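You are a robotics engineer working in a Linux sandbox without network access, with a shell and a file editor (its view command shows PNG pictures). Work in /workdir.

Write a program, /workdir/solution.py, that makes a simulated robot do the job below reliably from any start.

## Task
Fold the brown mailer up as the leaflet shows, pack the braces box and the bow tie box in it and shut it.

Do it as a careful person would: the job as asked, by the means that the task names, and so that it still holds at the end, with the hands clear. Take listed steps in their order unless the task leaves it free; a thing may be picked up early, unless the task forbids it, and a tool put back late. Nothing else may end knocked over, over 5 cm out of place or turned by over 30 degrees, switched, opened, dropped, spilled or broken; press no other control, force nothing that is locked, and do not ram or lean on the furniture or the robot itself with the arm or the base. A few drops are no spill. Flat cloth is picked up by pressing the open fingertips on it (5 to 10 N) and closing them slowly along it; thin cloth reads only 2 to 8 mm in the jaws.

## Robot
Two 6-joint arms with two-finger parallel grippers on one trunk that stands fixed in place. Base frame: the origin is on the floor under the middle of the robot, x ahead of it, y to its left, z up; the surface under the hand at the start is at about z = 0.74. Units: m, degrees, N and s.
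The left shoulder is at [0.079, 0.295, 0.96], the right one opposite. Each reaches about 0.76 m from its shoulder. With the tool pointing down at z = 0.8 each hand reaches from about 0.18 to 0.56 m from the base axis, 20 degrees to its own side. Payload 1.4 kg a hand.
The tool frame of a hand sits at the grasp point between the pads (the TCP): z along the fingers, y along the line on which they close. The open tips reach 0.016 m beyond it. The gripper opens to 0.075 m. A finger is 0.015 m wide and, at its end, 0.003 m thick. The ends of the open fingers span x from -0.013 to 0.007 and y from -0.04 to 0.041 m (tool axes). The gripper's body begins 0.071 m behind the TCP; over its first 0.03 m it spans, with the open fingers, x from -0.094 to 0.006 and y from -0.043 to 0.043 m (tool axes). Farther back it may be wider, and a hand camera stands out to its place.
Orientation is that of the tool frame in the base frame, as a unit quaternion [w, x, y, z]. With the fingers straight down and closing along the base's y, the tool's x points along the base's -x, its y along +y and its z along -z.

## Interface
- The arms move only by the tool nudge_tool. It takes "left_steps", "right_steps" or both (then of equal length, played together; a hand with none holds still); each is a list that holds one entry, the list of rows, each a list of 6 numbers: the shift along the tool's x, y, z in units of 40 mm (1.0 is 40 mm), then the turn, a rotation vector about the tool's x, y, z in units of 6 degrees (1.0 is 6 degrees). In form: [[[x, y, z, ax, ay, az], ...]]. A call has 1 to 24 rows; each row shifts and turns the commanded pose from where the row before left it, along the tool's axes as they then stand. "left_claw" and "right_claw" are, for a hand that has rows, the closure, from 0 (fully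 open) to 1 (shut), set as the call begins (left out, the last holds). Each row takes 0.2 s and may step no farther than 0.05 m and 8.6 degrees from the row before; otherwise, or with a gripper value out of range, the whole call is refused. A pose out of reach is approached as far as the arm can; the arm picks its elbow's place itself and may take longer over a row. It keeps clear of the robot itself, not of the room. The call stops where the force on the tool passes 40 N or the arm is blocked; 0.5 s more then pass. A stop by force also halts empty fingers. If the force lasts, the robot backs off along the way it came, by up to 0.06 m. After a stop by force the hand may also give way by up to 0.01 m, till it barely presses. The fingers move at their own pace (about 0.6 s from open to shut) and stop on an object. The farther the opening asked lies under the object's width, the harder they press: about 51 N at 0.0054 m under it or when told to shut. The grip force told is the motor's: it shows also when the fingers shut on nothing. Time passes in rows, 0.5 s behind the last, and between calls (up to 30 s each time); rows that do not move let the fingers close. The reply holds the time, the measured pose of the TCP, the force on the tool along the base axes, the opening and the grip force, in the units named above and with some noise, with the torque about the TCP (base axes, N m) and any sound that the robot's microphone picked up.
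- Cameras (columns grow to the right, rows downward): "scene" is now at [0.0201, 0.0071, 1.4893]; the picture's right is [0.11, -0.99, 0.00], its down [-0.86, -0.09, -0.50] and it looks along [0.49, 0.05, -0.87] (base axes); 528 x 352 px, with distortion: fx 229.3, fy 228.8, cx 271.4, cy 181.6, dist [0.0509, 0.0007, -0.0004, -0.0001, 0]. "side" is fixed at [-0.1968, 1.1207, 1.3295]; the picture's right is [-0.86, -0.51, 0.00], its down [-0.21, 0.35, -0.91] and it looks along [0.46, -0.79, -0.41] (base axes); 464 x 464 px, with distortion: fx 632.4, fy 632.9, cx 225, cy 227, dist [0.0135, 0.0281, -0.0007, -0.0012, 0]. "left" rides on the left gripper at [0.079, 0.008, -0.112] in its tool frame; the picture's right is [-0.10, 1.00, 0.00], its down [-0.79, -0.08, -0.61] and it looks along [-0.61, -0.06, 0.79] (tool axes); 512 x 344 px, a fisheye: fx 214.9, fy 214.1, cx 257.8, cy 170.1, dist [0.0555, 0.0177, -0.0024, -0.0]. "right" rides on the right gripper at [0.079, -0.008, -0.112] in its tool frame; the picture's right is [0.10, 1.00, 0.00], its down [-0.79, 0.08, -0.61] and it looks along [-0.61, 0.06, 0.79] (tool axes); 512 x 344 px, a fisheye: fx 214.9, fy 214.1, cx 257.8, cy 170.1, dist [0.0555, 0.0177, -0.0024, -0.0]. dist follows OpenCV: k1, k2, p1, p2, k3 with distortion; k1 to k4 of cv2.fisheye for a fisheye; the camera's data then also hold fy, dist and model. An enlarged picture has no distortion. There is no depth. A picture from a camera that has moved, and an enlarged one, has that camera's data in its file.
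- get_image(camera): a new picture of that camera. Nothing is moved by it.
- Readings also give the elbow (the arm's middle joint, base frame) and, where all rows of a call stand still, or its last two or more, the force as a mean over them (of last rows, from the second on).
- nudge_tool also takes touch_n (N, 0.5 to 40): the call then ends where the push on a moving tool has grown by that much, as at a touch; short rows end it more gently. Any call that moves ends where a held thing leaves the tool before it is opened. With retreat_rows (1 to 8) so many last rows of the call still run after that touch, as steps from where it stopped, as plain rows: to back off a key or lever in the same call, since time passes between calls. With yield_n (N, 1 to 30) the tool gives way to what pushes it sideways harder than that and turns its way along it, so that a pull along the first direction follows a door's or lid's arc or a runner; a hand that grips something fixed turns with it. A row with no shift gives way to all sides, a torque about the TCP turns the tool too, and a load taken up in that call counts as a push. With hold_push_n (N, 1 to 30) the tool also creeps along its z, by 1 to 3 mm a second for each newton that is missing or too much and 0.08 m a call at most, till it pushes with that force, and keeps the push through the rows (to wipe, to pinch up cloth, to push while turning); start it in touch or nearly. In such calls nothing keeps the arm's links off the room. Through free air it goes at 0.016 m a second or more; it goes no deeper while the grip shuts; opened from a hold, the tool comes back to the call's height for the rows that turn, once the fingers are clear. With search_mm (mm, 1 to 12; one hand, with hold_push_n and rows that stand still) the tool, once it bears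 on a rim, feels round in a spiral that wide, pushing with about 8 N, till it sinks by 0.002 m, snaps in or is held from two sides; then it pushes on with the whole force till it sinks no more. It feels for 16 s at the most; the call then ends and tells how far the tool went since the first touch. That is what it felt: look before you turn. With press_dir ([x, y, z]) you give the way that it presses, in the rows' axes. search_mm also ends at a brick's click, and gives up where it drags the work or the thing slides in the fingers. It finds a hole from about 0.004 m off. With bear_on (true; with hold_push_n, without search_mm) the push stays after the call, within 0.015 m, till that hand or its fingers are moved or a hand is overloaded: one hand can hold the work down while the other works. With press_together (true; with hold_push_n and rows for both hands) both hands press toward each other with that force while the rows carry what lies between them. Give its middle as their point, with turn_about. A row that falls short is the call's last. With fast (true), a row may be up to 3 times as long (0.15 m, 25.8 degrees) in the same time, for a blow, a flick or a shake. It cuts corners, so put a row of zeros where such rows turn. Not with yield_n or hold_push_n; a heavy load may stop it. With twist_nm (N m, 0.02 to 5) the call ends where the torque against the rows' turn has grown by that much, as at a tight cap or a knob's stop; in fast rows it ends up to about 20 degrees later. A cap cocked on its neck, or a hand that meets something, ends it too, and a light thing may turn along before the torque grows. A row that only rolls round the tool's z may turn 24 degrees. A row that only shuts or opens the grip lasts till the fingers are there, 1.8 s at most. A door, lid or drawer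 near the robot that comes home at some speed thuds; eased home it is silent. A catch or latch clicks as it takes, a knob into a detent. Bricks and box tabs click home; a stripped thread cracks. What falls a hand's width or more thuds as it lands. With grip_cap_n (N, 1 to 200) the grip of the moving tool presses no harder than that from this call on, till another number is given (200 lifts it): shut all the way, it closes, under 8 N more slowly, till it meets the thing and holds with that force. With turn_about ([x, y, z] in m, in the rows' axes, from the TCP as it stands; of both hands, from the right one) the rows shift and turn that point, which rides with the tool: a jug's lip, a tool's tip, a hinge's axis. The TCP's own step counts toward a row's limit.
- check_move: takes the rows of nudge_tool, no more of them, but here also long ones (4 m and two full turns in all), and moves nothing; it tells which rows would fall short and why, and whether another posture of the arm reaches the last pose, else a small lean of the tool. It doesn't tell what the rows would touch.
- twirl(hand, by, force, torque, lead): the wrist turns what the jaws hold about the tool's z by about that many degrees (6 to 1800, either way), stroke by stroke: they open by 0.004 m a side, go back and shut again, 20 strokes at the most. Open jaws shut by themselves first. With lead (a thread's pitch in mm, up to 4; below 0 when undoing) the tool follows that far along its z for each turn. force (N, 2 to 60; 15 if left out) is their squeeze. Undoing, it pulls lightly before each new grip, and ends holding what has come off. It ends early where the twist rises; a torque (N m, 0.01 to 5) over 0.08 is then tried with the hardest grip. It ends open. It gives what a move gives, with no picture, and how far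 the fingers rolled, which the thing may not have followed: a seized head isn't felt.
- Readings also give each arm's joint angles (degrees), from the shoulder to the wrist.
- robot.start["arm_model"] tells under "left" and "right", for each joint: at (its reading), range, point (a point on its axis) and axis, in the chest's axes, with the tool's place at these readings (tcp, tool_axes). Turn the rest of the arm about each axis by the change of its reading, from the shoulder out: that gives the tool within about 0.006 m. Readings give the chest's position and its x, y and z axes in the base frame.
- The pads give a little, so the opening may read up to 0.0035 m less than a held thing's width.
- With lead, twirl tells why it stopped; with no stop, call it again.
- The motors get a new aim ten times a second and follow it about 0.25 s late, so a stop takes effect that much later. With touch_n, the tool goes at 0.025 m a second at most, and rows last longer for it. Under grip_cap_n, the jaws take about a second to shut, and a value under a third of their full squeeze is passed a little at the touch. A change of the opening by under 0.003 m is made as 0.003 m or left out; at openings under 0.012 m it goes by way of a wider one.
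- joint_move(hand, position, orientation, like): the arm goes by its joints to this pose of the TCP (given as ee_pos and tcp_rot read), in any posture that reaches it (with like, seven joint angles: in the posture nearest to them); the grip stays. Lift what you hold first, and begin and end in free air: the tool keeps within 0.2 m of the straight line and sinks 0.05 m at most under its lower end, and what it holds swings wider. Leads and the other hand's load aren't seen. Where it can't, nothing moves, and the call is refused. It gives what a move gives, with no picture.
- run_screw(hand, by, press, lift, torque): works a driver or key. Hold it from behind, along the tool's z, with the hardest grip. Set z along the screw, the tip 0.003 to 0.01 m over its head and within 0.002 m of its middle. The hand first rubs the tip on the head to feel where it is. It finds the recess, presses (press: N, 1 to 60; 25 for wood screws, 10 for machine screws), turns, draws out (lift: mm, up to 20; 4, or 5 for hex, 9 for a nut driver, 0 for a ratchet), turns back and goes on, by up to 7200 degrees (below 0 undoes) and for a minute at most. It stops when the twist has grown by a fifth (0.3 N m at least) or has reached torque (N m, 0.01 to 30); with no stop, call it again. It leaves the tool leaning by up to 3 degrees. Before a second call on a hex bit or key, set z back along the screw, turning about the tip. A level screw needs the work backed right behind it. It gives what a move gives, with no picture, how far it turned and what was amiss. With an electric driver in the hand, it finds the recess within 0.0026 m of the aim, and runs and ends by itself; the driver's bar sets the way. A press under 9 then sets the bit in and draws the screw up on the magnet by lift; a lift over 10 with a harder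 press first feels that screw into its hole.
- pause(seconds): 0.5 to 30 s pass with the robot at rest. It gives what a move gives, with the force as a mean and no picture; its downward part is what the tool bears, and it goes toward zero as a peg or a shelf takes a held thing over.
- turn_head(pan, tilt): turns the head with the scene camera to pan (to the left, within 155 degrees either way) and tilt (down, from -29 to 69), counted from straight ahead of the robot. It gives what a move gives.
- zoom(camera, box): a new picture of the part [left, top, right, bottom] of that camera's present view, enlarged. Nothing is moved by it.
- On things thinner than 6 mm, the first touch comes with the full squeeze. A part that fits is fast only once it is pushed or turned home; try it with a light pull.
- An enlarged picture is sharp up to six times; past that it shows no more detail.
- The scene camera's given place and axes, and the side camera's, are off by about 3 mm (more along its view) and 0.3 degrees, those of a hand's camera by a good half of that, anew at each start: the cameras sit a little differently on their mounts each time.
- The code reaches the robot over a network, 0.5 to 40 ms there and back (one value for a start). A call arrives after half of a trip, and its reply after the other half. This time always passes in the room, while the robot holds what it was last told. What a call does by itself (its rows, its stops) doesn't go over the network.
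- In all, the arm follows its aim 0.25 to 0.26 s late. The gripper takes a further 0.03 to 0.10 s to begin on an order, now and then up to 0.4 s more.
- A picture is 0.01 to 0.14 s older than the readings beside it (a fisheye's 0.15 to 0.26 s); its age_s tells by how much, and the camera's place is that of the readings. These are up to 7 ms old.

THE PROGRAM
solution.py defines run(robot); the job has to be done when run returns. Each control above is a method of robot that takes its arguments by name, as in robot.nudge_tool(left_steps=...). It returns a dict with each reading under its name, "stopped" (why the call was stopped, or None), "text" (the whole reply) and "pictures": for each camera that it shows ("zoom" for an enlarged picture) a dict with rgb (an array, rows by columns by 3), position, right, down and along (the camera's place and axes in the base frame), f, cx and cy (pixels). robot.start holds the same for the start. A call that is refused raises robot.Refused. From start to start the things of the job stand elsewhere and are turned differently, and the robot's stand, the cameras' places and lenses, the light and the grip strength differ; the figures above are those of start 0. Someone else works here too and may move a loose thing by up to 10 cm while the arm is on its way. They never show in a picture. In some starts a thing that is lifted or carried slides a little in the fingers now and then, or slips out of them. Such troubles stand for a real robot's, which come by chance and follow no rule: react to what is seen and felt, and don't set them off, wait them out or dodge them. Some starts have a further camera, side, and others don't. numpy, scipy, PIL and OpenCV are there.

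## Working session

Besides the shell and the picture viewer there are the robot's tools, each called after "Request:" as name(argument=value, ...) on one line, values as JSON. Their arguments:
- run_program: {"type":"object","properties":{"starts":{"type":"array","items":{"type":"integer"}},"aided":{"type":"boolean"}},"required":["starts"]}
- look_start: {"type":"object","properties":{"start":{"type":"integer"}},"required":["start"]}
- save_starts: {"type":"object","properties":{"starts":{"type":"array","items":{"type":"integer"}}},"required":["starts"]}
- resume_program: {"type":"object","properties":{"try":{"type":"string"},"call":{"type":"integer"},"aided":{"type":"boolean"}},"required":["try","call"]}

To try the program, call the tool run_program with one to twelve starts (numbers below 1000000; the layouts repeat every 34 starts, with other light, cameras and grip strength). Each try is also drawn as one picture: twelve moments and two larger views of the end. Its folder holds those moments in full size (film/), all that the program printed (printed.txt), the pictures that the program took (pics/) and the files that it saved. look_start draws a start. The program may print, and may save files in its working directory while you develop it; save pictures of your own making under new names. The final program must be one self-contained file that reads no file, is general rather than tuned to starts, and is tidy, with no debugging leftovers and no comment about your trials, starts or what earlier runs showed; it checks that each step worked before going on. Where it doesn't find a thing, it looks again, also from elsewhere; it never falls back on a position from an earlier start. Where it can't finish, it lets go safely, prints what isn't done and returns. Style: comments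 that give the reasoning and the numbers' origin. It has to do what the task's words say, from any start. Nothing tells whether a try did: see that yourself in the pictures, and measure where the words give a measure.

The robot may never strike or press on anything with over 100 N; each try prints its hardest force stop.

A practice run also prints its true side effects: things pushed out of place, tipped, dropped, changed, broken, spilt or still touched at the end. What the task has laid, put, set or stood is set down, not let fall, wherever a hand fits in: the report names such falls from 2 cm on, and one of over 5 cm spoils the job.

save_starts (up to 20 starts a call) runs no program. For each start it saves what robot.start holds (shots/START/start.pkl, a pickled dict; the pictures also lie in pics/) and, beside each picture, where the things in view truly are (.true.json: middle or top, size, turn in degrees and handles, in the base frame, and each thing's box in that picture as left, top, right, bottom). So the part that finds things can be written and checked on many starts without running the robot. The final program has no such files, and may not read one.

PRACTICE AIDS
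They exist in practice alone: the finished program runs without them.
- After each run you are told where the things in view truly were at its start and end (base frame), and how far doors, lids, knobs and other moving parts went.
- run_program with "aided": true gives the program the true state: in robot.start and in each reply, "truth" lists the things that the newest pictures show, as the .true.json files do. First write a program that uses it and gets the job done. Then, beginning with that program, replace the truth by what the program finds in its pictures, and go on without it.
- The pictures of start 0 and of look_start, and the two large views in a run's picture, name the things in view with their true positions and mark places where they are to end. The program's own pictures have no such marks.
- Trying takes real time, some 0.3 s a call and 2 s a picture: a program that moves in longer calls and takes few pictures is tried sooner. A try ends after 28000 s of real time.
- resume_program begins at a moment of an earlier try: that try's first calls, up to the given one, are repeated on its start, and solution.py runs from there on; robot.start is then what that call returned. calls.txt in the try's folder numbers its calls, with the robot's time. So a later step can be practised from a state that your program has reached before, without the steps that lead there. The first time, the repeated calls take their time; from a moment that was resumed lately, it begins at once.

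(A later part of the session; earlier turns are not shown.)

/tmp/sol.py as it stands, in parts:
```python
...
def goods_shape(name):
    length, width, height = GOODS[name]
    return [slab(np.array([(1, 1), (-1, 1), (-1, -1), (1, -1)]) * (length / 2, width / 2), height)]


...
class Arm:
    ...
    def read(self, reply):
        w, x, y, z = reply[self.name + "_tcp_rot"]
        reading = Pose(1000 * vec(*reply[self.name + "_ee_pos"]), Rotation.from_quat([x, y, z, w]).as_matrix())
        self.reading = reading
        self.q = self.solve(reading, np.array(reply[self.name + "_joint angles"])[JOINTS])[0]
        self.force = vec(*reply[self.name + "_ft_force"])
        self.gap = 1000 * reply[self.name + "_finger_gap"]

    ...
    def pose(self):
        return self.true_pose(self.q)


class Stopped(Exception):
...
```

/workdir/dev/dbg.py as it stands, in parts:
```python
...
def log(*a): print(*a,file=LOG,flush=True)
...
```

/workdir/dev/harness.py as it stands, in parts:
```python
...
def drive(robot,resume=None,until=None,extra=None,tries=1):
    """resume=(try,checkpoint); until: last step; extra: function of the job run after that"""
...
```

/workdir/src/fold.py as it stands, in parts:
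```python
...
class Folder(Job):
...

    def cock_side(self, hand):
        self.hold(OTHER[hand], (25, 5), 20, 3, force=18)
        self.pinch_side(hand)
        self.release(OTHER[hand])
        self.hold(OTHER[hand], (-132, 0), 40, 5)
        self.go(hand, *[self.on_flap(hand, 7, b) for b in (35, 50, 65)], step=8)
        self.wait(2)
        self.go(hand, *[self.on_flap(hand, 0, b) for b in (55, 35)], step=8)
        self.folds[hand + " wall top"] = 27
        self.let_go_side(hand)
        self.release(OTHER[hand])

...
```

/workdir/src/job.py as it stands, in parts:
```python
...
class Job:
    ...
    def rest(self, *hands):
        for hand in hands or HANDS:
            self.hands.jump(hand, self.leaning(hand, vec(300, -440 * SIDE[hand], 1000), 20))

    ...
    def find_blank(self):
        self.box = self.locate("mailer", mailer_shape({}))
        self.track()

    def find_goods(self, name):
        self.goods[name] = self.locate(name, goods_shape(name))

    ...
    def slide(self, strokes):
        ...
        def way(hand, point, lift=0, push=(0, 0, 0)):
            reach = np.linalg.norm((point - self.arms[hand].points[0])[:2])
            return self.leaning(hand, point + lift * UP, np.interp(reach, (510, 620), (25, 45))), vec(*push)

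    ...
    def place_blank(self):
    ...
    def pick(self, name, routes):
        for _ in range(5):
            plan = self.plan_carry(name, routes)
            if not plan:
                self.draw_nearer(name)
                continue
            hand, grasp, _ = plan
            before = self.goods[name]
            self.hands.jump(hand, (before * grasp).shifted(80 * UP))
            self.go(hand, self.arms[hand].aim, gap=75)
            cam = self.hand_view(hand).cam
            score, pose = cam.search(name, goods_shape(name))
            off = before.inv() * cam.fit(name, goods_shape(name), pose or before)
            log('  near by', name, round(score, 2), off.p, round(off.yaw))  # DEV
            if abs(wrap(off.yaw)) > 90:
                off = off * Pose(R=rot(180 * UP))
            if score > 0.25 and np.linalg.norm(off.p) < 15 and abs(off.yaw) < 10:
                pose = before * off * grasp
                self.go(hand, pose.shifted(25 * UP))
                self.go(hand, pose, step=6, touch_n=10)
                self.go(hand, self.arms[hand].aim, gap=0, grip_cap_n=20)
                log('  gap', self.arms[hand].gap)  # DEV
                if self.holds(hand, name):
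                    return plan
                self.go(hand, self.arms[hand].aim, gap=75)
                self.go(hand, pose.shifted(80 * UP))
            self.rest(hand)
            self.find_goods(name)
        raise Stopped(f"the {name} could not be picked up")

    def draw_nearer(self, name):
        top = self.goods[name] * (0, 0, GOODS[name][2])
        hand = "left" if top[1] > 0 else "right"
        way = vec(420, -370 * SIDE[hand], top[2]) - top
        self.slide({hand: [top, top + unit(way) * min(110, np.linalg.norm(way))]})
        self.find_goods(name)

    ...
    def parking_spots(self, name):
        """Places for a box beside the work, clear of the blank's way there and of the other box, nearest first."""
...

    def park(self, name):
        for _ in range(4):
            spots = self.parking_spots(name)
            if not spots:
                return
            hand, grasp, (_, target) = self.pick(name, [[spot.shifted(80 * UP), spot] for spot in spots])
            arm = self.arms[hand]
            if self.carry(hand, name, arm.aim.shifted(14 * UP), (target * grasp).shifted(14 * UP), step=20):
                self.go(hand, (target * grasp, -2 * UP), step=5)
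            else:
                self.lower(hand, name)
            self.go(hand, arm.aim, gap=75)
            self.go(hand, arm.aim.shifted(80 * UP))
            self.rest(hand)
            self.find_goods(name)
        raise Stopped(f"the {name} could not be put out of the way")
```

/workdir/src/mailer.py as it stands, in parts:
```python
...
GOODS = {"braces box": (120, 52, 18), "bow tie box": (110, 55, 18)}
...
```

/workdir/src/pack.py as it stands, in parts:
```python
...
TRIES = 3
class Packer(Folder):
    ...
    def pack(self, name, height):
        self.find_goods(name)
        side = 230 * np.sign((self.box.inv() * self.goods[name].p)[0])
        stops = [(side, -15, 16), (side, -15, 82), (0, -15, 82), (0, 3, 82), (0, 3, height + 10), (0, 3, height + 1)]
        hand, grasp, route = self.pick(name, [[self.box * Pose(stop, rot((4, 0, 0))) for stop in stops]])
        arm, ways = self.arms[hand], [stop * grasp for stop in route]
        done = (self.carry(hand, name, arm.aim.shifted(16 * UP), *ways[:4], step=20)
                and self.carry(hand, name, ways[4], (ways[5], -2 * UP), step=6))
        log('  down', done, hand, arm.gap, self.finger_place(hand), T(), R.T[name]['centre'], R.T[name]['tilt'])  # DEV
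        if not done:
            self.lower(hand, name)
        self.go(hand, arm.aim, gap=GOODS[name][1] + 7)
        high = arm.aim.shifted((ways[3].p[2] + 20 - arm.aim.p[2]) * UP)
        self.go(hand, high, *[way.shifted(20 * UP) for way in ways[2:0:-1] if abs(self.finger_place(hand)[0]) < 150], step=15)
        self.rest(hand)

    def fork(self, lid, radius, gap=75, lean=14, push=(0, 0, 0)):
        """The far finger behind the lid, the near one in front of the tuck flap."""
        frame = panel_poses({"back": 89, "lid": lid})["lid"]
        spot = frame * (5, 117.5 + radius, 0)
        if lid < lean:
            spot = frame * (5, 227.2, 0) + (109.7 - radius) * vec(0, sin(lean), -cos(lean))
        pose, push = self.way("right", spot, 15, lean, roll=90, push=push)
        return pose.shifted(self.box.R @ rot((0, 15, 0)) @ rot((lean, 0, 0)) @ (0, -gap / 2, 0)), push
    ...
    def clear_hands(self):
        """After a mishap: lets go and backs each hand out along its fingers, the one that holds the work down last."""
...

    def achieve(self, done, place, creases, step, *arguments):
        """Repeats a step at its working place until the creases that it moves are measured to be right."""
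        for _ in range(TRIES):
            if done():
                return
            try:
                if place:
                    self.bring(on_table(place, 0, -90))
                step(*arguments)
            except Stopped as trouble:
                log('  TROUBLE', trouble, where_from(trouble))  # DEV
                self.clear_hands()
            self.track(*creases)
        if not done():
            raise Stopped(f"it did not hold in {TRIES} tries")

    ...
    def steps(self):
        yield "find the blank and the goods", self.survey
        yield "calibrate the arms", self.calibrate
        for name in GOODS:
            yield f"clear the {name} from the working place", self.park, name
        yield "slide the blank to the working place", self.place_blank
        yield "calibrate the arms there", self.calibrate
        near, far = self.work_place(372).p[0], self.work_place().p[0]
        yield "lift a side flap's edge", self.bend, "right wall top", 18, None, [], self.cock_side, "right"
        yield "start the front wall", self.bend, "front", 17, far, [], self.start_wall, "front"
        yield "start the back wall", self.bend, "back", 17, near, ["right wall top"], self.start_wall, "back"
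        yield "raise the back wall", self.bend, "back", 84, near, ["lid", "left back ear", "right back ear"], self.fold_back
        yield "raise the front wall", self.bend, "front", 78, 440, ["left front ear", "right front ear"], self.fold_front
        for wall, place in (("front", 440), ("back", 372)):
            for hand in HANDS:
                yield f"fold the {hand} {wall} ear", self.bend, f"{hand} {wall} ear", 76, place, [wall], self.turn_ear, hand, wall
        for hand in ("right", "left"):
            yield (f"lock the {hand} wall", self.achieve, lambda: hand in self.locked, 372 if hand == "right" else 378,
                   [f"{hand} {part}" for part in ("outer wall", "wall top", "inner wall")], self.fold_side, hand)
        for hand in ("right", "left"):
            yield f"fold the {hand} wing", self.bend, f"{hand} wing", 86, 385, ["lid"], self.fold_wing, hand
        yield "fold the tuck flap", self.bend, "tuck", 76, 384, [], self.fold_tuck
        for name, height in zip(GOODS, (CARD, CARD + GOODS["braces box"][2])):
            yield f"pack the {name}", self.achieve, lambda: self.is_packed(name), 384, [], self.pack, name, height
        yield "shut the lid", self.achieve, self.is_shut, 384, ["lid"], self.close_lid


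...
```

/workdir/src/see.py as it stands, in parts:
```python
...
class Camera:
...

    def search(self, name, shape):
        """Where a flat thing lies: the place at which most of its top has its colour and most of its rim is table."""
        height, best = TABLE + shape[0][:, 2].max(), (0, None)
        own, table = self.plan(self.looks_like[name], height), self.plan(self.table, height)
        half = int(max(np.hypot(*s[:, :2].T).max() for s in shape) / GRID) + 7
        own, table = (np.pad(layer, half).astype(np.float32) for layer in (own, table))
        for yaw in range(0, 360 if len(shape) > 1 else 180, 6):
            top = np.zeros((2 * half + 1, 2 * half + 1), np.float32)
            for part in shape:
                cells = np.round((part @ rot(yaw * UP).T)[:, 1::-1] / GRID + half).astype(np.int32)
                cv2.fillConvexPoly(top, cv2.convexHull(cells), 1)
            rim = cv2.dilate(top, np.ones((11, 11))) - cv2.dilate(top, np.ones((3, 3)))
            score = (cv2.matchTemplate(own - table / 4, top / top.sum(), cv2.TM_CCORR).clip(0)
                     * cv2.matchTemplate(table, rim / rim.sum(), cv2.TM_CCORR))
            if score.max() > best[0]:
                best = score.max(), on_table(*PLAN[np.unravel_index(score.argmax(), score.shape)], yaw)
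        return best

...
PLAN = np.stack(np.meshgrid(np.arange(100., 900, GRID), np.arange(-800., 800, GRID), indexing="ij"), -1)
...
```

View /workdir/runs/089_start10/film.png

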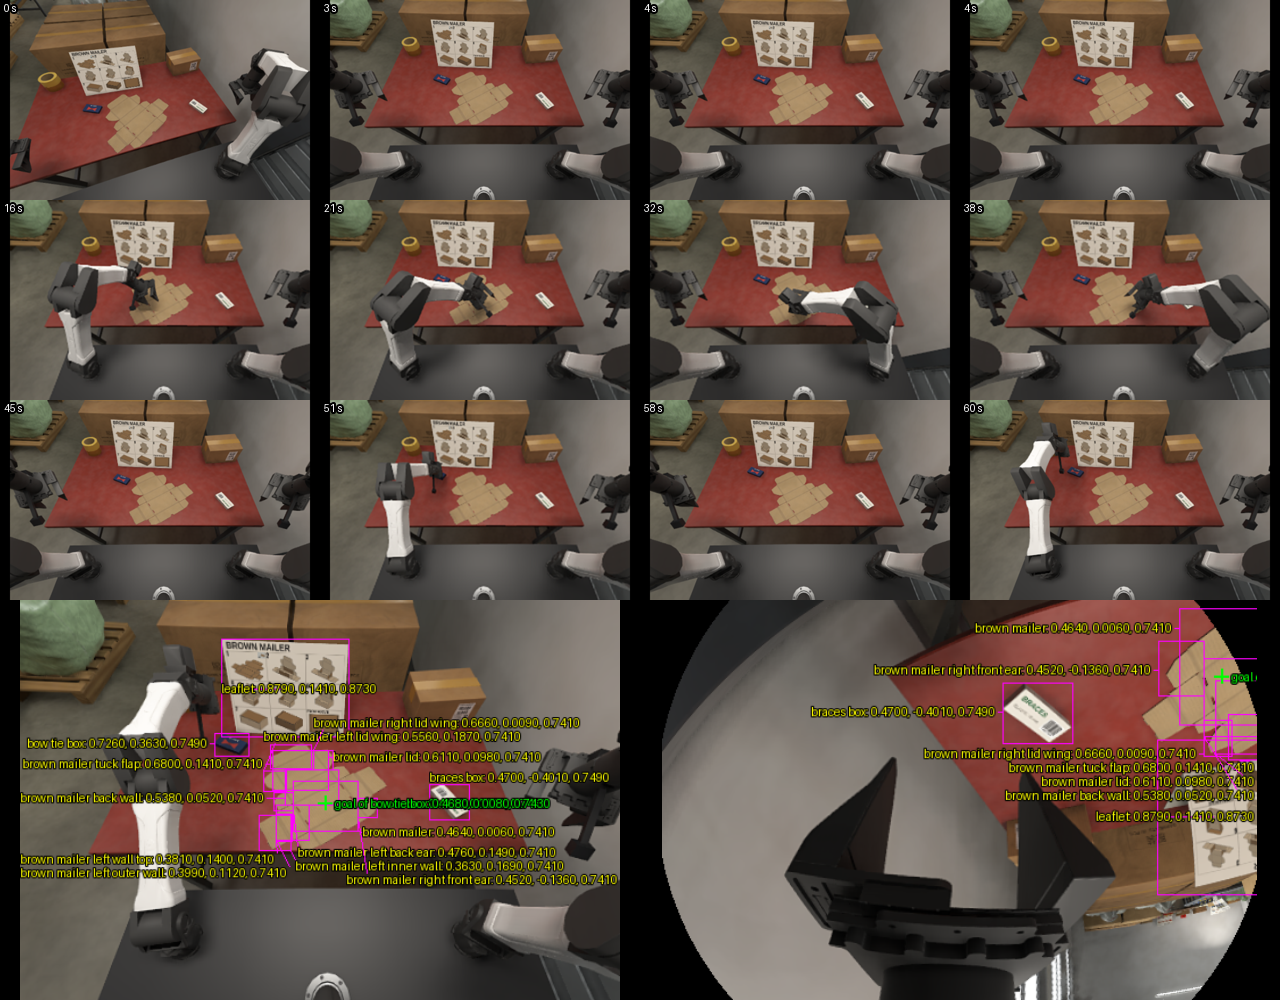

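```bash
cd /workdir; cp -r src src_bak11; python3 - <<'E'
import re
def sub(f,a,b,n=1):
    s=open(f).read(); assert s.count(a)>=1,(f,a); open(f,'w').write(s.replace(a,b) if n==0 else s.replace(a,b,n))
sub('src/see.py','''    def search(self, name, shape):
        """Where a flat thing lies: the place at which most of its top has its colour and most of its rim is table."""
''','''    def search(self, name, shape, near=None):
        """Where a flat thing lies: the place at which most of its top has its colour and most of its rim is table."""
        allowed = near is None or np.linalg.norm(PLAN - near[:2], axis=-1) < 40
''')
sub('src/see.py','''cv2.matchTemplate(table, rim / rim.sum(), cv2.TM_CCORR))''','''cv2.matchTemplate(table, rim / rim.sum(), cv2.TM_CCORR) * allowed)''')
sub('src/job.py','''cam.search(name, goods_shape(name))
            off''','''cam.search(name, goods_shape(name), before.p)
            off''')
sub('src/job.py','''np.interp(reach, (510, 620), (25, 45))''','''np.interp(reach, (510, 620, 650), (25, 45, 50))''')
sub('src/job.py','''        top = self.goods[name] * (0, 0, GOODS[name][2])
        hand = "left" if top[1] > 0 else "right"
''','''        """Drags a box that lies too far off for a grasp, by a spot on its top 20 mm inside the nearest edges."""
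        pose, (length, width, height) = self.goods[name], GOODS[name]
        hand = "left" if pose.p[1] > 0 else "right"
        inside = vec(length / 2 - 20, width / 2 - 20)
        top = pose * (*np.clip((pose.inv() * self.arms[hand].points[0])[:2], -inside, inside), height)
''')
sub('src/job.py','''    def park(self, name):
        for _ in range(4):
            spots = self.parking_spots(name)
''','''    def park(self, name):
        for _ in range(4):
            self.find_goods(name)
            spots = self.parking_spots(name)
''')
sub('src/job.py','''            self.rest(hand)
            self.find_goods(name)
        raise Stopped(f"the {name} could not be put out of the way")''','''            self.rest(hand)
        raise Stopped(f"the {name} could not be put out of the way")

    def keep_clear(self):
        """Parks a box anew where someone has moved it; the head measures a still one to within 5 mm."""
        for name, before in list(self.goods.items()):
            self.find_goods(name)
            if np.linalg.norm(self.goods[name].p - before.p) > 25:
                self.park(name)''')
sub('src/fold.py','''    def cock_side(self, hand):
''','''    def cock_side(self, hand):
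        self.place_blank()
''')
sub('src/pack.py','''    def achieve(self, done, place, creases, step, *arguments):''','''    def insist(self, step, *arguments):
        """Repeats a step that checks its own result."""
        for _ in range(TRIES - 1):
            try:
                return step(*arguments)
            except Stopped as trouble:
                log('  TROUBLE', trouble, where_from(trouble))  # DEV
                self.clear_hands()
                self.find_blank()
        step(*arguments)

    def achieve(self, done, place, creases, step, *arguments):''')
sub('src/pack.py','''            try:
                if place:
''','''            try:
                if self.folds.get("tuck", 0) < 45:
                    self.keep_clear()
                if place:
''')
sub('src/pack.py','''"calibrate the arms", self.calibrate''','''"calibrate the arms", self.insist, self.calibrate''')
sub('src/pack.py','''from the working place", self.park''','''from the working place", self.insist, self.park''')
sub('src/pack.py','''working place", self.place_blank''','''working place", self.insist, self.place_blank''')
sub('src/pack.py','''arms there", self.calibrate''','''arms there", self.insist, self.calibrate''')
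E
cat > solution.py <<'E'
import sys; sys.path[:0]=['/workdir/dev']
from harness import *
def run(robot): drive(robot,tries=3)
E
```

```text
(no output)
```

Request:
run_program(starts=[10,18,21,22,23,24,25,26,27,28], aided=true)

```text
start 10: the program ran to its end; ended at 813 s after 546 calls; force stops 2, the hardest at 40 N; side effects: wj mailer front is still touched; picture: runs/094_start10/film.png
truly, at the start (base frame, m): brown mailer middle [0.464, 0.006, 0.741], turned -58.0 degrees; braces box middle [0.47, -0.401, 0.749], turned 28.0 degrees; brown mailer inside top [0.468, 0.008, 0.743], turned -58.0 degrees; bow tie box middle [0.655, 0.305, 0.749], turned 65.0 degrees; brown mailer left inner wall middle [0.363, 0.169, 0.741], turned to 0.0 degrees (shut 90.0, open 0.0); brown mailer left wall top middle [0.381, 0.14, 0.741], turned to 0.0 degrees (shut 90.0, open 0.0); brown mailer left outer wall middle [0.399, 0.112, 0.741], turned to -0.0 degrees (shut 90.0, open 0.0); brown mailer left back ear middle [0.476, 0.149, 0.741], turned to 0.0 degrees (shut 90.0, open 0.0)
truly, at the end (base frame, m): brown mailer middle [0.195, -0.421, 0.751], turned -97.0 degrees; braces box middle [0.47, -0.401, 0.749], turned 28.0 degrees; brown mailer inside top [0.199, -0.422, 0.749], turned -97.0 degrees; bow tie box middle [0.474, 0.362, 0.749], turned -1.0 degrees; brown mailer front wall middle [0.183, -0.424, 0.817], turned to 83.6 degrees (shut 90.0, open 0.0); brown mailer left front ear middle [0.211, -0.335, 0.803], turned to 87.5 degrees (shut 90.0, open 0.0); brown mailer right front ear middle [0.188, -0.516, 0.792], turned to 86.2 degrees (shut 90.0, open 0.0); brown mailer right inner wall middle [0.233, -0.533, 0.782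], turned to 70.2 degrees (shut 90.0, open 0.0); brown mailer tuck flap middle [0.404, -0.45, 0.793], turned to -0.1 degrees (shut 90.0, open 0.0); brown mailer lid middle [0.331, -0.439, 0.757], turned to -0.7 degrees (shut 90.0, open 0.0); brown mailer right wall top middle [0.219, -0.559, 0.773], turned to 39.4 degrees (shut 90.0, open 0.0); brown mailer left lid wing middle [0.345, -0.335, 0.764], turned to 0.3 degrees (shut 90.0, open 0.0); brown mailer right outer wall middle [0.2, -0.537, 0.758], turned to 50.2 degrees (shut 90.0, open 0.0); brown mailer right lid wing middle [0.319, -0.542, 0.751], turned to 0.0 degrees (shut 90.0, open 0.0); brown mailer left back ear middle [0.255, -0.335, 0.746], turned to 82.7 degrees (shut 90.0, open 0.0); brown mailer right back ear middle [0.231, -0.52, 0.735], turned to 79.7 degrees (shut 90.0, open 0.0)
truly, parts that move: brown mailer left inner wall turns from 90 (shut) to 0 (open) degrees: 0 at the start, 0 to 0.2 on the way, 0.1 at the end; brown mailer left wall top turns from 90 (shut) to 0 (open) degrees: 0 at the start, -0.1 to 0.2 on the way, -0 at the end; brown mailer left outer wall turns from 90 (shut) to 0 (open) degrees: -0 at the start, -0 to 2.3 on the way, 0.3 at the end; brown mailer left back ear turns from 90 (shut) to 0 (open) degrees: 0 at the start, -48.5 to 142.4 on the way, 82.7 at the end; brown mailer front wall turns from 90 (shut) to 0 (open) degrees: 0 at the start, -0.1 to 141.2 on the way, 83.6 at the end; brown mailer right front ear turns from 90 (shut) to 0 (open) degrees: -0 at the start, -13.6 to 146.3 on the way, 86.2 at the end; brown mailer left front ear turns from 90 (shut) to 0 (open) degrees: -0 at the start, -5.7 to 150.3 on the way, 87.5 at the end; brown mailer right outer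 wall turns from 90 (shut) to 0 (open) degrees: -0 at the start, -0.3 to 90.4 on the way, 50.2 at the end

start 18: the program ran to its end; ended at 972 s after 631 calls; force stops 0; side effects: none; picture: runs/094_start18/film.png
truly, at the start (base frame, m): brown mailer middle [0.39, -0.023, 0.741], turned -71.0 degrees; braces box middle [0.448, -0.342, 0.749], turned 10.0 degrees; brown mailer inside top [0.394, -0.022, 0.743], turned -71.0 degrees; bow tie box middle [0.579, 0.23, 0.749], turned -99.0 degrees; brown mailer right front ear middle [0.347, -0.16, 0.741], turned to -0.0 degrees (shut 90.0, open 0.0); brown mailer right outer wall middle [0.431, -0.141, 0.741], turned to -0.0 degrees (shut 90.0, open 0.0); brown mailer right wall top middle [0.442, -0.173, 0.741], turned to 0.0 degrees (shut 90.0, open 0.0); brown mailer right inner wall middle [0.452, -0.204, 0.741], turned to 0.0 degrees (shut 90.0, open 0.0); brown mailer front wall middle [0.308, -0.052, 0.741], turned to 0.0 degrees (shut 90.0, open 0.0); brown mailer right back ear middle [0.509, -0.104, 0.741], turned to 0.0 degrees (shut 90.0, open 0.0); brown mailer back wall middle [0.473, 0.005, 0.741], turned to -0.0 degrees (shut 90.0, open 0.0); brown mailer left front ear middle [0.272, 0.057, 0.741], turned to -0.0 degrees (shut 90.0, open 0.0); brown mailer right lid wing middle [0.588, -0.066, 0.741], turned to 0.0 degrees (shut 90.0, open 0.0); brown mailer left outer wall middle [0.35, 0.094, 0.741], turned to -0.0 degrees (shut 90.0, open 0.0); brown mailer lid middle [0.553, 0.033, 0.741], turned to -0.0 degrees (shut 90.0, open 0.0); brown mailer left back ear middle [0.434, 0.113, 0.741], turned to 0.0 degrees (shut 90.0, open 0.0)
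truly, at the end (base frame, m): brown mailer middle [0.375, 0.001, 0.741], turned -90.0 degrees; braces box middle [0.375, 0.0, 0.752], turned 90.0 degrees; brown mailer inside top [0.379, 0.001, 0.743], turned -90.0 degrees; bow tie box middle [0.378, 0.006, 0.77], turned 90.0 degrees; brown mailer right wall top middle [0.374, -0.089, 0.803], turned to 81.3 degrees (shut 90.0, open 0.0); brown mailer left wall top middle [0.375, 0.091, 0.803], turned to 87.7 degrees (shut 90.0, open 0.0); brown mailer left front ear middle [0.343, 0.091, 0.771], turned to 89.5 degrees (shut 90.0, open 0.0); brown mailer right front ear middle [0.343, -0.089, 0.771], turned to 89.5 degrees (shut 90.0, open 0.0); brown mailer left outer wall middle [0.375, 0.095, 0.772], turned to 89.5 degrees (shut 90.0, open 0.0); brown mailer right outer wall middle [0.374, -0.093, 0.772], turned to 89.6 degrees (shut 90.0, open 0.0); brown mailer right inner wall middle [0.374, -0.085, 0.774], turned to 97.9 degrees (shut 90.0, open 0.0); brown mailer left inner wall middle [0.375, 0.087, 0.773], turned to 91.6 degrees (shut 90.0, open 0.0); brown mailer left lid wing middle [0.375, 0.082, 0.778], turned to 93.5 degrees (shut 90.0, open 0.0); brown mailer right lid wing middle [0.375, -0.08, 0.778], turned to 93.1 degrees (shut 90.0, open 0.0); brown mailer right back ear middle [0.405, -0.089, 0.77], turned to 89.5 degrees (shut 90.0, open 0.0); brown mailer left back ear middle [0.406, 0.091, 0.77], turned to 89.5 degrees (shut 90.0, open 0.0)
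truly, parts that move: brown mailer right front ear turns from 90 (shut) to 0 (open) degrees: -0 at the start, -27.9 to 147.3 on the way, 89.5 at the end; brown mailer right outer wall turns from 90 (shut) to 0 (open) degrees: -0 at the start, -0.2 to 90.4 on the way, 89.6 at the end; brown mailer right wall top turns from 90 (shut) to 0 (open) degrees: 0 at the start, -0.1 to 98.5 on the way, 81.3 at the end; brown mailer right inner wall turns from 90 (shut) to 0 (open) degrees: 0 at the start, -2.5 to 109.7 on the way, 97.9 at the end; brown mailer front wall turns from 90 (shut) to 0 (open) degrees: 0 at the start, 0 to 146.7 on the way, 89.2 at the end; brown mailer right back ear turns from 90 (shut) to 0 (open) degrees: 0 at the start, -49.5 to 142.9 on the way, 89.5 at the end; brown mailer back wall turns from 90 (shut) to 0 (open) degrees: -0 at the start, -0.2 to 153.5 on the way, 91.2 at the end; brown mailer left front ear turns from 90 (shut) to 0 (open) degrees: -0 at the start, -20 to 145 on the way, 89.5 at the end

start 21: the program ran to its end; ended at 961 s after 623 calls; force stops 1, the hardest at 40 N; side effects: none; picture: runs/094_start21/film.png
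truly, at the start (base frame, m): brown mailer middle [0.439, -0.086, 0.741], turned -85.0 degrees; braces box middle [0.559, -0.339, 0.749], turned -162.0 degrees; brown mailer inside top [0.443, -0.085, 0.743], turned -85.0 degrees; bow tie box middle [0.437, 0.261, 0.749], turned 67.0 degrees; brown mailer left front ear middle [0.344, 0.022, 0.741], turned to -0.0 degrees (shut 90.0, open 0.0); brown mailer left inner wall middle [0.423, 0.105, 0.741], turned to 0.0 degrees (shut 90.0, open 0.0); brown mailer left wall top middle [0.426, 0.072, 0.741], turned to 0.0 degrees (shut 90.0, open 0.0); brown mailer left outer wall middle [0.428, 0.038, 0.741], turned to -0.0 degrees (shut 90.0, open 0.0); brown mailer front wall middle [0.353, -0.093, 0.741], turned to 0.0 degrees (shut 90.0, open 0.0); brown mailer left back ear middle [0.515, 0.036, 0.741], turned to 0.0 degrees (shut 90.0, open 0.0); brown mailer back wall middle [0.526, -0.078, 0.741], turned to -0.0 degrees (shut 90.0, open 0.0); brown mailer left lid wing middle [0.603, 0.033, 0.741], turned to 0.0 degrees (shut 90.0, open 0.0); brown mailer right front ear middle [0.363, -0.207, 0.741], turned to -0.0 degrees (shut 90.0, open 0.0); brown mailer right inner wall middle [0.455, -0.276, 0.741], turned to 0.0 degrees (shut 90.0, open 0.0); brown mailer lid middle [0.611, -0.071, 0.741], turned to -0.0 degrees (shut 90.0, open 0.0); brown mailer right outer wall middle [0.45, -0.209, 0.741], turned to -0.0 degrees (shut 90.0, open 0.0)
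truly, at the end (base frame, m): brown mailer middle [0.379, 0.0, 0.741], turned -91.0 degrees; braces box middle [0.375, -0.001, 0.752], turned -91.0 degrees; brown mailer inside top [0.383, -0.001, 0.743], turned -91.0 degrees; bow tie box middle [0.377, 0.0, 0.77], turned -91.0 degrees; brown mailer left wall top middle [0.381, 0.09, 0.803], turned to 87.2 degrees (shut 90.0, open 0.0); brown mailer right wall top middle [0.377, -0.091, 0.803], turned to 81.8 degrees (shut 90.0, open 0.0); brown mailer left front ear middle [0.349, 0.09, 0.771], turned to 89.5 degrees (shut 90.0, open 0.0); brown mailer left outer wall middle [0.381, 0.093, 0.772], turned to 89.6 degrees (shut 90.0, open 0.0); brown mailer left inner wall middle [0.381, 0.086, 0.773], turned to 92.1 degrees (shut 90.0, open 0.0); brown mailer right front ear middle [0.345, -0.09, 0.771], turned to 89.5 degrees (shut 90.0, open 0.0); brown mailer left lid wing middle [0.381, 0.08, 0.778], turned to 93.4 degrees (shut 90.0, open 0.0); brown mailer right outer wall middle [0.376, -0.094, 0.772], turned to 89.6 degrees (shut 90.0, open 0.0); brown mailer left back ear middle [0.412, 0.089, 0.77], turned to 89.5 degrees (shut 90.0, open 0.0); brown mailer right inner wall middle [0.377, -0.087, 0.773], turned to 97.4 degrees (shut 90.0, open 0.0); brown mailer right lid wing middle [0.377, -0.081, 0.778], turned to 93.3 degrees (shut 90.0, open 0.0); brown mailer right back ear middle [0.407, -0.091, 0.77], turned to 89.5 degrees (shut 90.0, open 0.0)
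truly, parts that move: brown mailer left front ear turns from 90 (shut) to 0 (open) degrees: -0 at the start, -6.3 to 150.9 on the way, 89.5 at the end; brown mailer left inner wall turns from 90 (shut) to 0 (open) degrees: 0 at the start, 0 to 109.6 on the way, 92.1 at the end; brown mailer left wall top turns from 90 (shut) to 0 (open) degrees: 0 at the start, 0 to 98.6 on the way, 87.2 at the end; brown mailer left outer wall turns from 90 (shut) to 0 (open) degrees: -0 at the start, -0 to 90.4 on the way, 89.6 at the end; brown mailer front wall turns from 90 (shut) to 0 (open) degrees: 0 at the start, 0 to 141.4 on the way, 89.2 at the end; brown mailer left back ear turns from 90 (shut) to 0 (open) degrees: 0 at the start, -48.7 to 138.1 on the way, 89.5 at the end; brown mailer back wall turns from 90 (shut) to 0 (open) degrees: -0 at the start, -0.4 to 153.9 on the way, 91.2 at the end; brown mailer left lid wing turns from 90 (shut) to 0 (open) degrees: 0 at the start, 0 to 158.6 on the way, 93.4 at the end

start 22: the program ran to its end; ended at 941 s after 595 calls; force stops 1, the hardest at 40 N; side effects: none; picture: runs/094_start22/film.png
truly, at the start (base frame, m): brown mailer middle [0.406, -0.064, 0.741], turned 33.0 degrees; braces box middle [0.365, -0.403, 0.749], turned -88.0 degrees; brown mailer inside top [0.404, -0.061, 0.743], turned 33.0 degrees; bow tie box middle [0.398, 0.392, 0.749], turned 108.0 degrees; brown mailer tuck flap middle [0.268, 0.15, 0.741], turned to -0.0 degrees (shut 90.0, open 0.0); brown mailer left front ear middle [0.356, -0.198, 0.741], turned to -0.0 degrees (shut 90.0, open 0.0); brown mailer right lid wing middle [0.4, 0.138, 0.741], turned to 0.0 degrees (shut 90.0, open 0.0); brown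 mailer left inner wall middle [0.245, -0.167, 0.741], turned to 0.0 degrees (shut 90.0, open 0.0); brown mailer left wall top middle [0.273, -0.149, 0.741], turned to 0.0 degrees (shut 90.0, open 0.0)
truly, at the end (base frame, m): brown mailer middle [0.384, -0.002, 0.741], turned -91.0 degrees; braces box middle [0.384, -0.002, 0.752], turned 89.0 degrees; brown mailer inside top [0.388, -0.002, 0.743], turned -91.0 degrees; bow tie box middle [0.385, 0.0, 0.77], turned 89.0 degrees; brown mailer left wall top middle [0.385, 0.089, 0.803], turned to 81.8 degrees (shut 90.0, open 0.0); brown mailer right wall top middle [0.383, -0.092, 0.803], turned to 89.6 degrees (shut 90.0, open 0.0); brown mailer left front ear middle [0.353, 0.089, 0.771], turned to 89.5 degrees (shut 90.0, open 0.0); brown mailer left outer wall middle [0.385, 0.092, 0.772], turned to 89.6 degrees (shut 90.0, open 0.0); brown mailer left inner wall middle [0.385, 0.085, 0.773], turned to 97.5 degrees (shut 90.0, open 0.0); brown mailer right front ear middle [0.351, -0.091, 0.771], turned to 89.5 degrees (shut 90.0, open 0.0); brown mailer left lid wing middle [0.386, 0.079, 0.778], turned to 93.4 degrees (shut 90.0, open 0.0); brown mailer right outer wall middle [0.383, -0.095, 0.772], turned to 89.5 degrees (shut 90.0, open 0.0); brown mailer left back ear middle [0.416, 0.088, 0.77], turned to 89.5 degrees (shut 90.0, open 0.0); brown mailer right inner wall middle [0.383, -0.088, 0.773], turned to 89.7 degrees (shut 90.0, open 0.0); brown mailer right lid wing middle [0.384, -0.083, 0.778], turned to 92.4 degrees (shut 90.0, open 0.0); brown mailer right back ear middle [0.414, -0.092, 0.77], turned to 89.5 degrees (shut 90.0, open 0.0)
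truly, parts that move: brown mailer tuck flap turns from 90 (shut) to 0 (open) degrees: -0 at the start, -0 to 144.8 on the way, 88.4 at the end; brown mailer left front ear turns from 90 (shut) to 0 (open) degrees: -0 at the start, -13.7 to 145.1 on the way, 89.5 at the end; brown mailer right lid wing turns from 90 (shut) to 0 (open) degrees: 0 at the start, 0 to 156.7 on the way, 92.4 at the end; brown mailer left inner wall turns from 90 (shut) to 0 (open) degrees: 0 at the start, 0 to 109.6 on the way, 97.5 at the end; brown mailer left wall top turns from 90 (shut) to 0 (open) degrees: 0 at the start, 0 to 98.7 on the way, 81.8 at the end; brown mailer lid turns from 90 (shut) to 0 (open) degrees: -0 at the start, -76.2 to 91.2 on the way, 91.1 at the end; brown mailer left outer wall turns from 90 (shut) to 0 (open) degrees: -0 at the start, -0.1 to 90.4 on the way, 89.6 at the end; brown mailer front wall turns from 90 (shut) to 0 (open) degrees: 0 at the start, -0.1 to 144.4 on the way, 89.2 at the end

start 23: the program ran to its end; ended at 1024 s after 689 calls; force stops 3, the hardest at 40 N; side effects: none; picture: runs/094_start23/film.png
truly, at the start (base frame, m): brown mailer middle [0.317, 0.029, 0.741], turned -60.0 degrees; braces box middle [0.439, -0.297, 0.749], turned 148.0 degrees; brown mailer inside top [0.32, 0.031, 0.743], turned -60.0 degrees; bow tie box middle [0.42, 0.385, 0.749], turned 136.0 degrees; brown mailer left outer wall middle [0.254, 0.136, 0.741], turned to -0.0 degrees (shut 90.0, open 0.0); brown mailer left back ear middle [0.333, 0.172, 0.741], turned to 0.0 degrees (shut 90.0, open 0.0); brown mailer left wall top middle [0.237, 0.165, 0.741], turned to 0.0 degrees (shut 90.0, open 0.0); brown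 mailer left inner wall middle [0.22, 0.194, 0.741], turned to 0.0 degrees (shut 90.0, open 0.0); brown mailer right front ear middle [0.301, -0.113, 0.741], turned to -0.0 degrees (shut 90.0, open 0.0); brown mailer front wall middle [0.242, -0.015, 0.741], turned to 0.0 degrees (shut 90.0, open 0.0); brown mailer back wall middle [0.392, 0.073, 0.741], turned to -0.0 degrees (shut 90.0, open 0.0); brown mailer left front ear middle [0.185, 0.085, 0.741], turned to -0.0 degrees (shut 90.0, open 0.0); brown mailer left lid wing middle [0.414, 0.207, 0.741], turned to 0.0 degrees (shut 90.0, open 0.0); brown mailer right outer wall middle [0.379, -0.078, 0.741], turned to -0.0 degrees (shut 90.0, open 0.0); brown mailer right wall top middle [0.397, -0.107, 0.741], turned to 0.0 degrees (shut 90.0, open 0.0); brown mailer lid middle [0.466, 0.116, 0.741], turned to -0.0 degrees (shut 90.0, open 0.0)
truly, at the end (base frame, m): brown mailer middle [0.374, 0.003, 0.741], turned -91.0 degrees; braces box middle [0.374, 0.002, 0.752], turned -91.0 degrees; brown mailer inside top [0.378, 0.003, 0.743], turned -91.0 degrees; bow tie box middle [0.374, 0.006, 0.77], turned 89.0 degrees; brown mailer right wall top middle [0.373, -0.087, 0.803], turned to 82.1 degrees (shut 90.0, open 0.0); brown mailer left wall top middle [0.376, 0.093, 0.803], turned to 81.8 degrees (shut 90.0, open 0.0); brown mailer right outer wall middle [0.372, -0.09, 0.772], turned to 89.6 degrees (shut 90.0, open 0.0); brown mailer right front ear middle [0.341, -0.086, 0.771], turned to 89.5 degrees (shut 90.0, open 0.0); brown mailer left front ear middle [0.345, 0.094, 0.771], turned to 89.5 degrees (shut 90.0, open 0.0); brown mailer right inner wall middle [0.373, -0.083, 0.773], turned to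 97.1 degrees (shut 90.0, open 0.0); brown mailer left outer wall middle [0.376, 0.097, 0.772], turned to 89.6 degrees (shut 90.0, open 0.0); brown mailer right lid wing middle [0.373, -0.078, 0.778], turned to 93.3 degrees (shut 90.0, open 0.0); brown mailer right back ear middle [0.403, -0.088, 0.77], turned to 89.5 degrees (shut 90.0, open 0.0); brown mailer left inner wall middle [0.376, 0.09, 0.773], turned to 97.4 degrees (shut 90.0, open 0.0); brown mailer left lid wing middle [0.377, 0.084, 0.778], turned to 93.6 degrees (shut 90.0, open 0.0); brown mailer left back ear middle [0.407, 0.093, 0.77], turned to 89.5 degrees (shut 90.0, open 0.0)
truly, parts that move: brown mailer left outer wall turns from 90 (shut) to 0 (open) degrees: -0 at the start, -0 to 90.4 on the way, 89.6 at the end; brown mailer left back ear turns from 90 (shut) to 0 (open) degrees: 0 at the start, -47.8 to 139.8 on the way, 89.5 at the end; brown mailer left wall top turns from 90 (shut) to 0 (open) degrees: 0 at the start, 0 to 99.5 on the way, 81.8 at the end; brown mailer left inner wall turns from 90 (shut) to 0 (open) degrees: 0 at the start, 0 to 101 on the way, 97.4 at the end; brown mailer right front ear turns from 90 (shut) to 0 (open) degrees: -0 at the start, -21.6 to 151.5 on the way, 89.5 at the end; brown mailer front wall turns from 90 (shut) to 0 (open) degrees: 0 at the start, 0 to 144.1 on the way, 89.2 at the end; brown mailer back wall turns from 90 (shut) to 0 (open) degrees: -0 at the start, -0.3 to 153.7 on the way, 91.2 at the end; brown mailer left front ear turns from 90 (shut) to 0 (open) degrees: -0 at the start, -13.1 to 150.9 on the way, 89.5 at the end

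start 24: the program ran to its end; ended at 1016 s after 673 calls; force stops 1, the hardest at 40 N; side effects: none; picture: runs/094_start24/film.png
truly, at the start (base frame, m): brown mailer middle [0.359, 0.016, 0.741], turned -64.0 degrees; braces box middle [0.31, -0.264, 0.749], turned 125.0 degrees; brown mailer inside top [0.363, 0.017, 0.743], turned -64.0 degrees; bow tie box middle [0.415, 0.281, 0.749], turned 70.0 degrees; brown mailer left outer wall middle [0.305, 0.127, 0.741], turned to -0.0 degrees (shut 90.0, open 0.0); brown mailer right front ear middle [0.333, -0.125, 0.741], turned to -0.0 degrees (shut 90.0, open 0.0); brown mailer left wall top middle [0.29, 0.157, 0.741], turned to 0.0 degrees (shut 90.0, open 0.0); brown mailer left back ear middle [0.386, 0.156, 0.741], turned to 0.0 degrees (shut 90.0, open 0.0); brown mailer left inner wall middle [0.275, 0.187, 0.741], turned to 0.0 degrees (shut 90.0, open 0.0); brown mailer left front ear middle [0.232, 0.081, 0.741], turned to -0.0 degrees (shut 90.0, open 0.0); brown mailer front wall middle [0.282, -0.023, 0.741], turned to 0.0 degrees (shut 90.0, open 0.0); brown mailer right outer wall middle [0.414, -0.096, 0.741], turned to -0.0 degrees (shut 90.0, open 0.0); brown mailer right wall top middle [0.429, -0.126, 0.741], turned to 0.0 degrees (shut 90.0, open 0.0); brown mailer back wall middle [0.438, 0.054, 0.741], turned to -0.0 degrees (shut 90.0, open 0.0); brown mailer right inner wall middle [0.444, -0.156, 0.741], turned to 0.0 degrees (shut 90.0, open 0.0); brown mailer left lid wing middle [0.469, 0.186, 0.741], turned to 0.0 degrees (shut 90.0, open 0.0)
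truly, at the end (base frame, m): brown mailer middle [0.383, -0.005, 0.741], turned -92.0 degrees; braces box middle [0.384, -0.006, 0.752], turned -92.0 degrees; brown mailer inside top [0.387, -0.005, 0.743], turned -92.0 degrees; bow tie box middle [0.384, -0.004, 0.77], turned -92.0 degrees; brown mailer left wall top middle [0.386, 0.086, 0.802], turned to 91.3 degrees (shut 90.0, open 0.0); brown mailer right wall top middle [0.38, -0.095, 0.803], turned to 82.2 degrees (shut 90.0, open 0.0); brown mailer left front ear middle [0.354, 0.087, 0.771], turned to 89.5 degrees (shut 90.0, open 0.0); brown mailer left outer wall middle [0.386, 0.089, 0.772], turned to 89.6 degrees (shut 90.0, open 0.0); brown mailer right front ear middle [0.348, -0.094, 0.771], turned to 89.5 degrees (shut 90.0, open 0.0); brown mailer right outer wall middle [0.38, -0.098, 0.772], turned to 89.6 degrees (shut 90.0, open 0.0); brown mailer left inner wall middle [0.386, 0.082, 0.772], turned to 88.1 degrees (shut 90.0, open 0.0); brown mailer left lid wing middle [0.386, 0.076, 0.778], turned to 94.5 degrees (shut 90.0, open 0.0); brown mailer right inner wall middle [0.38, -0.091, 0.773], turned to 97.1 degrees (shut 90.0, open 0.0); brown mailer right lid wing middle [0.381, -0.086, 0.778], turned to 92.5 degrees (shut 90.0, open 0.0); brown mailer left back ear middle [0.417, 0.085, 0.77], turned to 89.5 degrees (shut 90.0, open 0.0); brown mailer right back ear middle [0.411, -0.096, 0.77], turned to 89.5 degrees (shut 90.0, open 0.0)
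truly, parts that move: brown mailer left outer wall turns from 90 (shut) to 0 (open) degrees: -0 at the start, -0 to 90.4 on the way, 89.6 at the end; brown mailer right front ear turns from 90 (shut) to 0 (open) degrees: -0 at the start, -35.5 to 147.1 on the way, 89.5 at the end; brown mailer left wall top turns from 90 (shut) to 0 (open) degrees: 0 at the start, 0 to 98.7 on the way, 91.3 at the end; brown mailer left back ear turns from 90 (shut) to 0 (open) degrees: 0 at the start, -49.1 to 139.8 on the way, 89.5 at the end; brown mailer left inner wall turns from 90 (shut) to 0 (open) degrees: 0 at the start, 0 to 104.5 on the way, 88.1 at the end; brown mailer left front ear turns from 90 (shut) to 0 (open) degrees: -0 at the start, -27 to 150 on the way, 89.5 at the end; brown mailer front wall turns from 90 (shut) to 0 (open) degrees: 0 at the start, 0 to 148.8 on the way, 89.2 at the end; brown mailer right outer wall turns from 90 (shut) to 0 (open) degrees: -0 at the start, -0.2 to 90.3 on the way, 89.6 at the end

start 25: the program ran to its end; ended at 978 s after 629 calls; force stops 0; side effects: none; picture: runs/094_start25/film.png
truly, at the start (base frame, m): brown mailer middle [0.412, -0.033, 0.741], turned -60.0 degrees; braces box middle [0.482, -0.405, 0.749], turned 30.0 degrees; brown mailer inside top [0.416, -0.031, 0.743], turned -60.0 degrees; bow tie box middle [0.352, 0.284, 0.749], turned -55.0 degrees; brown mailer left wall top middle [0.334, 0.104, 0.741], turned to 0.0 degrees (shut 90.0, open 0.0); brown mailer left outer wall middle [0.351, 0.075, 0.741], turned to -0.0 degrees (shut 90.0, open 0.0); brown mailer left inner wall middle [0.318, 0.133, 0.741], turned to 0.0 degrees (shut 90.0, open 0.0); brown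 mailer left front ear middle [0.281, 0.024, 0.741], turned to -0.0 degrees (shut 90.0, open 0.0); brown mailer right front ear middle [0.395, -0.175, 0.741], turned to -0.0 degrees (shut 90.0, open 0.0); brown mailer left back ear middle [0.43, 0.109, 0.741], turned to 0.0 degrees (shut 90.0, open 0.0); brown mailer front wall middle [0.337, -0.076, 0.741], turned to 0.0 degrees (shut 90.0, open 0.0); brown mailer right outer wall middle [0.474, -0.141, 0.741], turned to -0.0 degrees (shut 90.0, open 0.0); brown mailer right wall top middle [0.491, -0.17, 0.741], turned to 0.0 degrees (shut 90.0, open 0.0); brown mailer right inner wall middle [0.507, -0.199, 0.741], turned to 0.0 degrees (shut 90.0, open 0.0); brown mailer back wall middle [0.488, 0.01, 0.741], turned to -0.0 degrees (shut 90.0, open 0.0); brown mailer left lid wing middle [0.511, 0.144, 0.741], turned to 0.0 degrees (shut 90.0, open 0.0)
truly, at the end (base frame, m): brown mailer middle [0.364, 0.012, 0.741], turned -92.0 degrees; braces box middle [0.362, 0.011, 0.752], turned 88.0 degrees; brown mailer inside top [0.368, 0.012, 0.743], turned -92.0 degrees; bow tie box middle [0.365, 0.014, 0.77], turned -92.0 degrees; brown mailer left wall top middle [0.367, 0.102, 0.802], turned to 93.4 degrees (shut 90.0, open 0.0); brown mailer left front ear middle [0.335, 0.103, 0.771], turned to 89.5 degrees (shut 90.0, open 0.0); brown mailer right wall top middle [0.361, -0.078, 0.803], turned to 89.1 degrees (shut 90.0, open 0.0); brown mailer left outer wall middle [0.367, 0.106, 0.772], turned to 89.6 degrees (shut 90.0, open 0.0); brown mailer left inner wall middle [0.367, 0.098, 0.772], turned to 86.0 degrees (shut 90.0, open 0.0); brown mailer left lid wing middle [0.367, 0.093, 0.778], turned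 to 93.5 degrees (shut 90.0, open 0.0); brown mailer left back ear middle [0.398, 0.101, 0.77], turned to 89.5 degrees (shut 90.0, open 0.0); brown mailer right outer wall middle [0.361, -0.081, 0.772], turned to 89.5 degrees (shut 90.0, open 0.0); brown mailer right front ear middle [0.329, -0.077, 0.771], turned to 89.5 degrees (shut 90.0, open 0.0); brown mailer right inner wall middle [0.361, -0.074, 0.773], turned to 90.2 degrees (shut 90.0, open 0.0); brown mailer right lid wing middle [0.362, -0.069, 0.778], turned to 93.1 degrees (shut 90.0, open 0.0); brown mailer right back ear middle [0.392, -0.079, 0.77], turned to 89.5 degrees (shut 90.0, open 0.0)
truly, parts that move: brown mailer left wall top turns from 90 (shut) to 0 (open) degrees: 0 at the start, 0 to 98.4 on the way, 93.4 at the end; brown mailer left outer wall turns from 90 (shut) to 0 (open) degrees: -0 at the start, -0 to 90.4 on the way, 89.6 at the end; brown mailer left inner wall turns from 90 (shut) to 0 (open) degrees: 0 at the start, -0.1 to 109.7 on the way, 86 at the end; brown mailer left front ear turns from 90 (shut) to 0 (open) degrees: -0 at the start, -20.2 to 148.8 on the way, 89.5 at the end; brown mailer right front ear turns from 90 (shut) to 0 (open) degrees: -0 at the start, -27.9 to 149.7 on the way, 89.5 at the end; brown mailer left back ear turns from 90 (shut) to 0 (open) degrees: 0 at the start, -47.6 to 140 on the way, 89.5 at the end; brown mailer front wall turns from 90 (shut) to 0 (open) degrees: 0 at the start, 0 to 146.5 on the way, 89.2 at the end; brown mailer right outer wall turns from 90 (shut) to 0 (open) degrees: -0 at the start, -0.2 to 90.4 on the way, 89.5 at the end

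start 26: the program ran to its end; ended at 998 s after 649 calls; force stops 0; side effects: none; picture: runs/094_start26/film.png
truly, at the start (base frame, m): brown mailer middle [0.415, 0.09, 0.741], turned -143.0 degrees; braces box middle [0.403, -0.347, 0.749], turned -105.0 degrees; brown mailer inside top [0.417, 0.087, 0.743], turned -143.0 degrees; bow tie box middle [0.384, 0.373, 0.749], turned 151.0 degrees; brown mailer front wall middle [0.363, 0.159, 0.741], turned to 0.0 degrees (shut 90.0, open 0.0); brown mailer right back ear middle [0.374, -0.047, 0.741], turned to 0.0 degrees (shut 90.0, open 0.0); brown mailer right inner wall middle [0.262, -0.025, 0.741], turned to 0.0 degrees (shut 90.0, open 0.0); brown mailer left front ear middle [0.456, 0.228, 0.741], turned to -0.0 degrees (shut 90.0, open 0.0); brown mailer right wall top middle [0.289, -0.005, 0.741], turned to 0.0 degrees (shut 90.0, open 0.0); brown mailer right lid wing middle [0.435, -0.111, 0.741], turned to 0.0 degrees (shut 90.0, open 0.0); brown mailer right front ear middle [0.272, 0.09, 0.741], turned to -0.0 degrees (shut 90.0, open 0.0); brown mailer right outer wall middle [0.316, 0.016, 0.741], turned to -0.0 degrees (shut 90.0, open 0.0); brown mailer left outer wall middle [0.514, 0.164, 0.741], turned to -0.0 degrees (shut 90.0, open 0.0); brown mailer left wall top middle [0.541, 0.185, 0.741], turned to 0.0 degrees (shut 90.0, open 0.0); brown mailer back wall middle [0.467, 0.02, 0.741], turned to -0.0 degrees (shut 90.0, open 0.0); brown mailer lid middle [0.518, -0.048, 0.741], turned to -0.0 degrees (shut 90.0, open 0.0)
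truly, at the end (base frame, m): brown mailer middle [0.38, -0.004, 0.741], turned -93.0 degrees; braces box middle [0.378, -0.006, 0.752], turned -93.0 degrees; brown mailer inside top [0.384, -0.004, 0.743], turned -93.0 degrees; bow tie box middle [0.379, 0.0, 0.77], turned 87.0 degrees; brown mailer right wall top middle [0.376, -0.094, 0.803], turned to 81.5 degrees (shut 90.0, open 0.0); brown mailer left wall top middle [0.385, 0.086, 0.803], turned to 88.9 degrees (shut 90.0, open 0.0); brown mailer right outer wall middle [0.376, -0.097, 0.772], turned to 89.6 degrees (shut 90.0, open 0.0); brown mailer right front ear middle [0.344, -0.092, 0.771], turned to 89.5 degrees (shut 90.0, open 0.0); brown mailer right inner wall middle [0.376, -0.09, 0.774], turned to 97.8 degrees (shut 90.0, open 0.0); brown mailer right lid wing middle [0.377, -0.084, 0.778], turned to 93.7 degrees (shut 90.0, open 0.0); brown mailer right back ear middle [0.407, -0.095, 0.77], turned to 89.5 degrees (shut 90.0, open 0.0); brown mailer left front ear middle [0.353, 0.088, 0.771], turned to 89.5 degrees (shut 90.0, open 0.0); brown mailer left outer wall middle [0.385, 0.09, 0.772], turned to 89.5 degrees (shut 90.0, open 0.0); brown mailer left inner wall middle [0.385, 0.083, 0.773], turned to 90.4 degrees (shut 90.0, open 0.0); brown mailer left lid wing middle [0.385, 0.077, 0.778], turned to 93.3 degrees (shut 90.0, open 0.0); brown mailer left back ear middle [0.416, 0.085, 0.77], turned to 89.5 degrees (shut 90.0, open 0.0)
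truly, parts that move: brown mailer front wall turns from 90 (shut) to 0 (open) degrees: 0 at the start, 0 to 141.5 on the way, 89.2 at the end; brown mailer right back ear turns from 90 (shut) to 0 (open) degrees: 0 at the start, -50.1 to 139.9 on the way, 89.5 at the end; brown mailer right inner wall turns from 90 (shut) to 0 (open) degrees: 0 at the start, -1.7 to 110.5 on the way, 97.8 at the end; brown mailer left front ear turns from 90 (shut) to 0 (open) degrees: -0 at the start, -6.1 to 148.8 on the way, 89.5 at the end; brown mailer right wall top turns from 90 (shut) to 0 (open) degrees: 0 at the start, 0 to 98 on the way, 81.5 at the end; brown mailer right lid wing turns from 90 (shut) to 0 (open) degrees: 0 at the start, -1.2 to 158.6 on the way, 93.7 at the end; brown mailer right front ear turns from 90 (shut) to 0 (open) degrees: -0 at the start, -14 to 150.1 on the way, 89.5 at the end; brown mailer right outer wall turns from 90 (shut) to 0 (open) degrees: -0 at the start, -0.2 to 90.4 on the way, 89.6 at the end

start 27: the program ran to its end; ended at 978 s after 627 calls; force stops 0; side effects: none; picture: runs/094_start27/film.png
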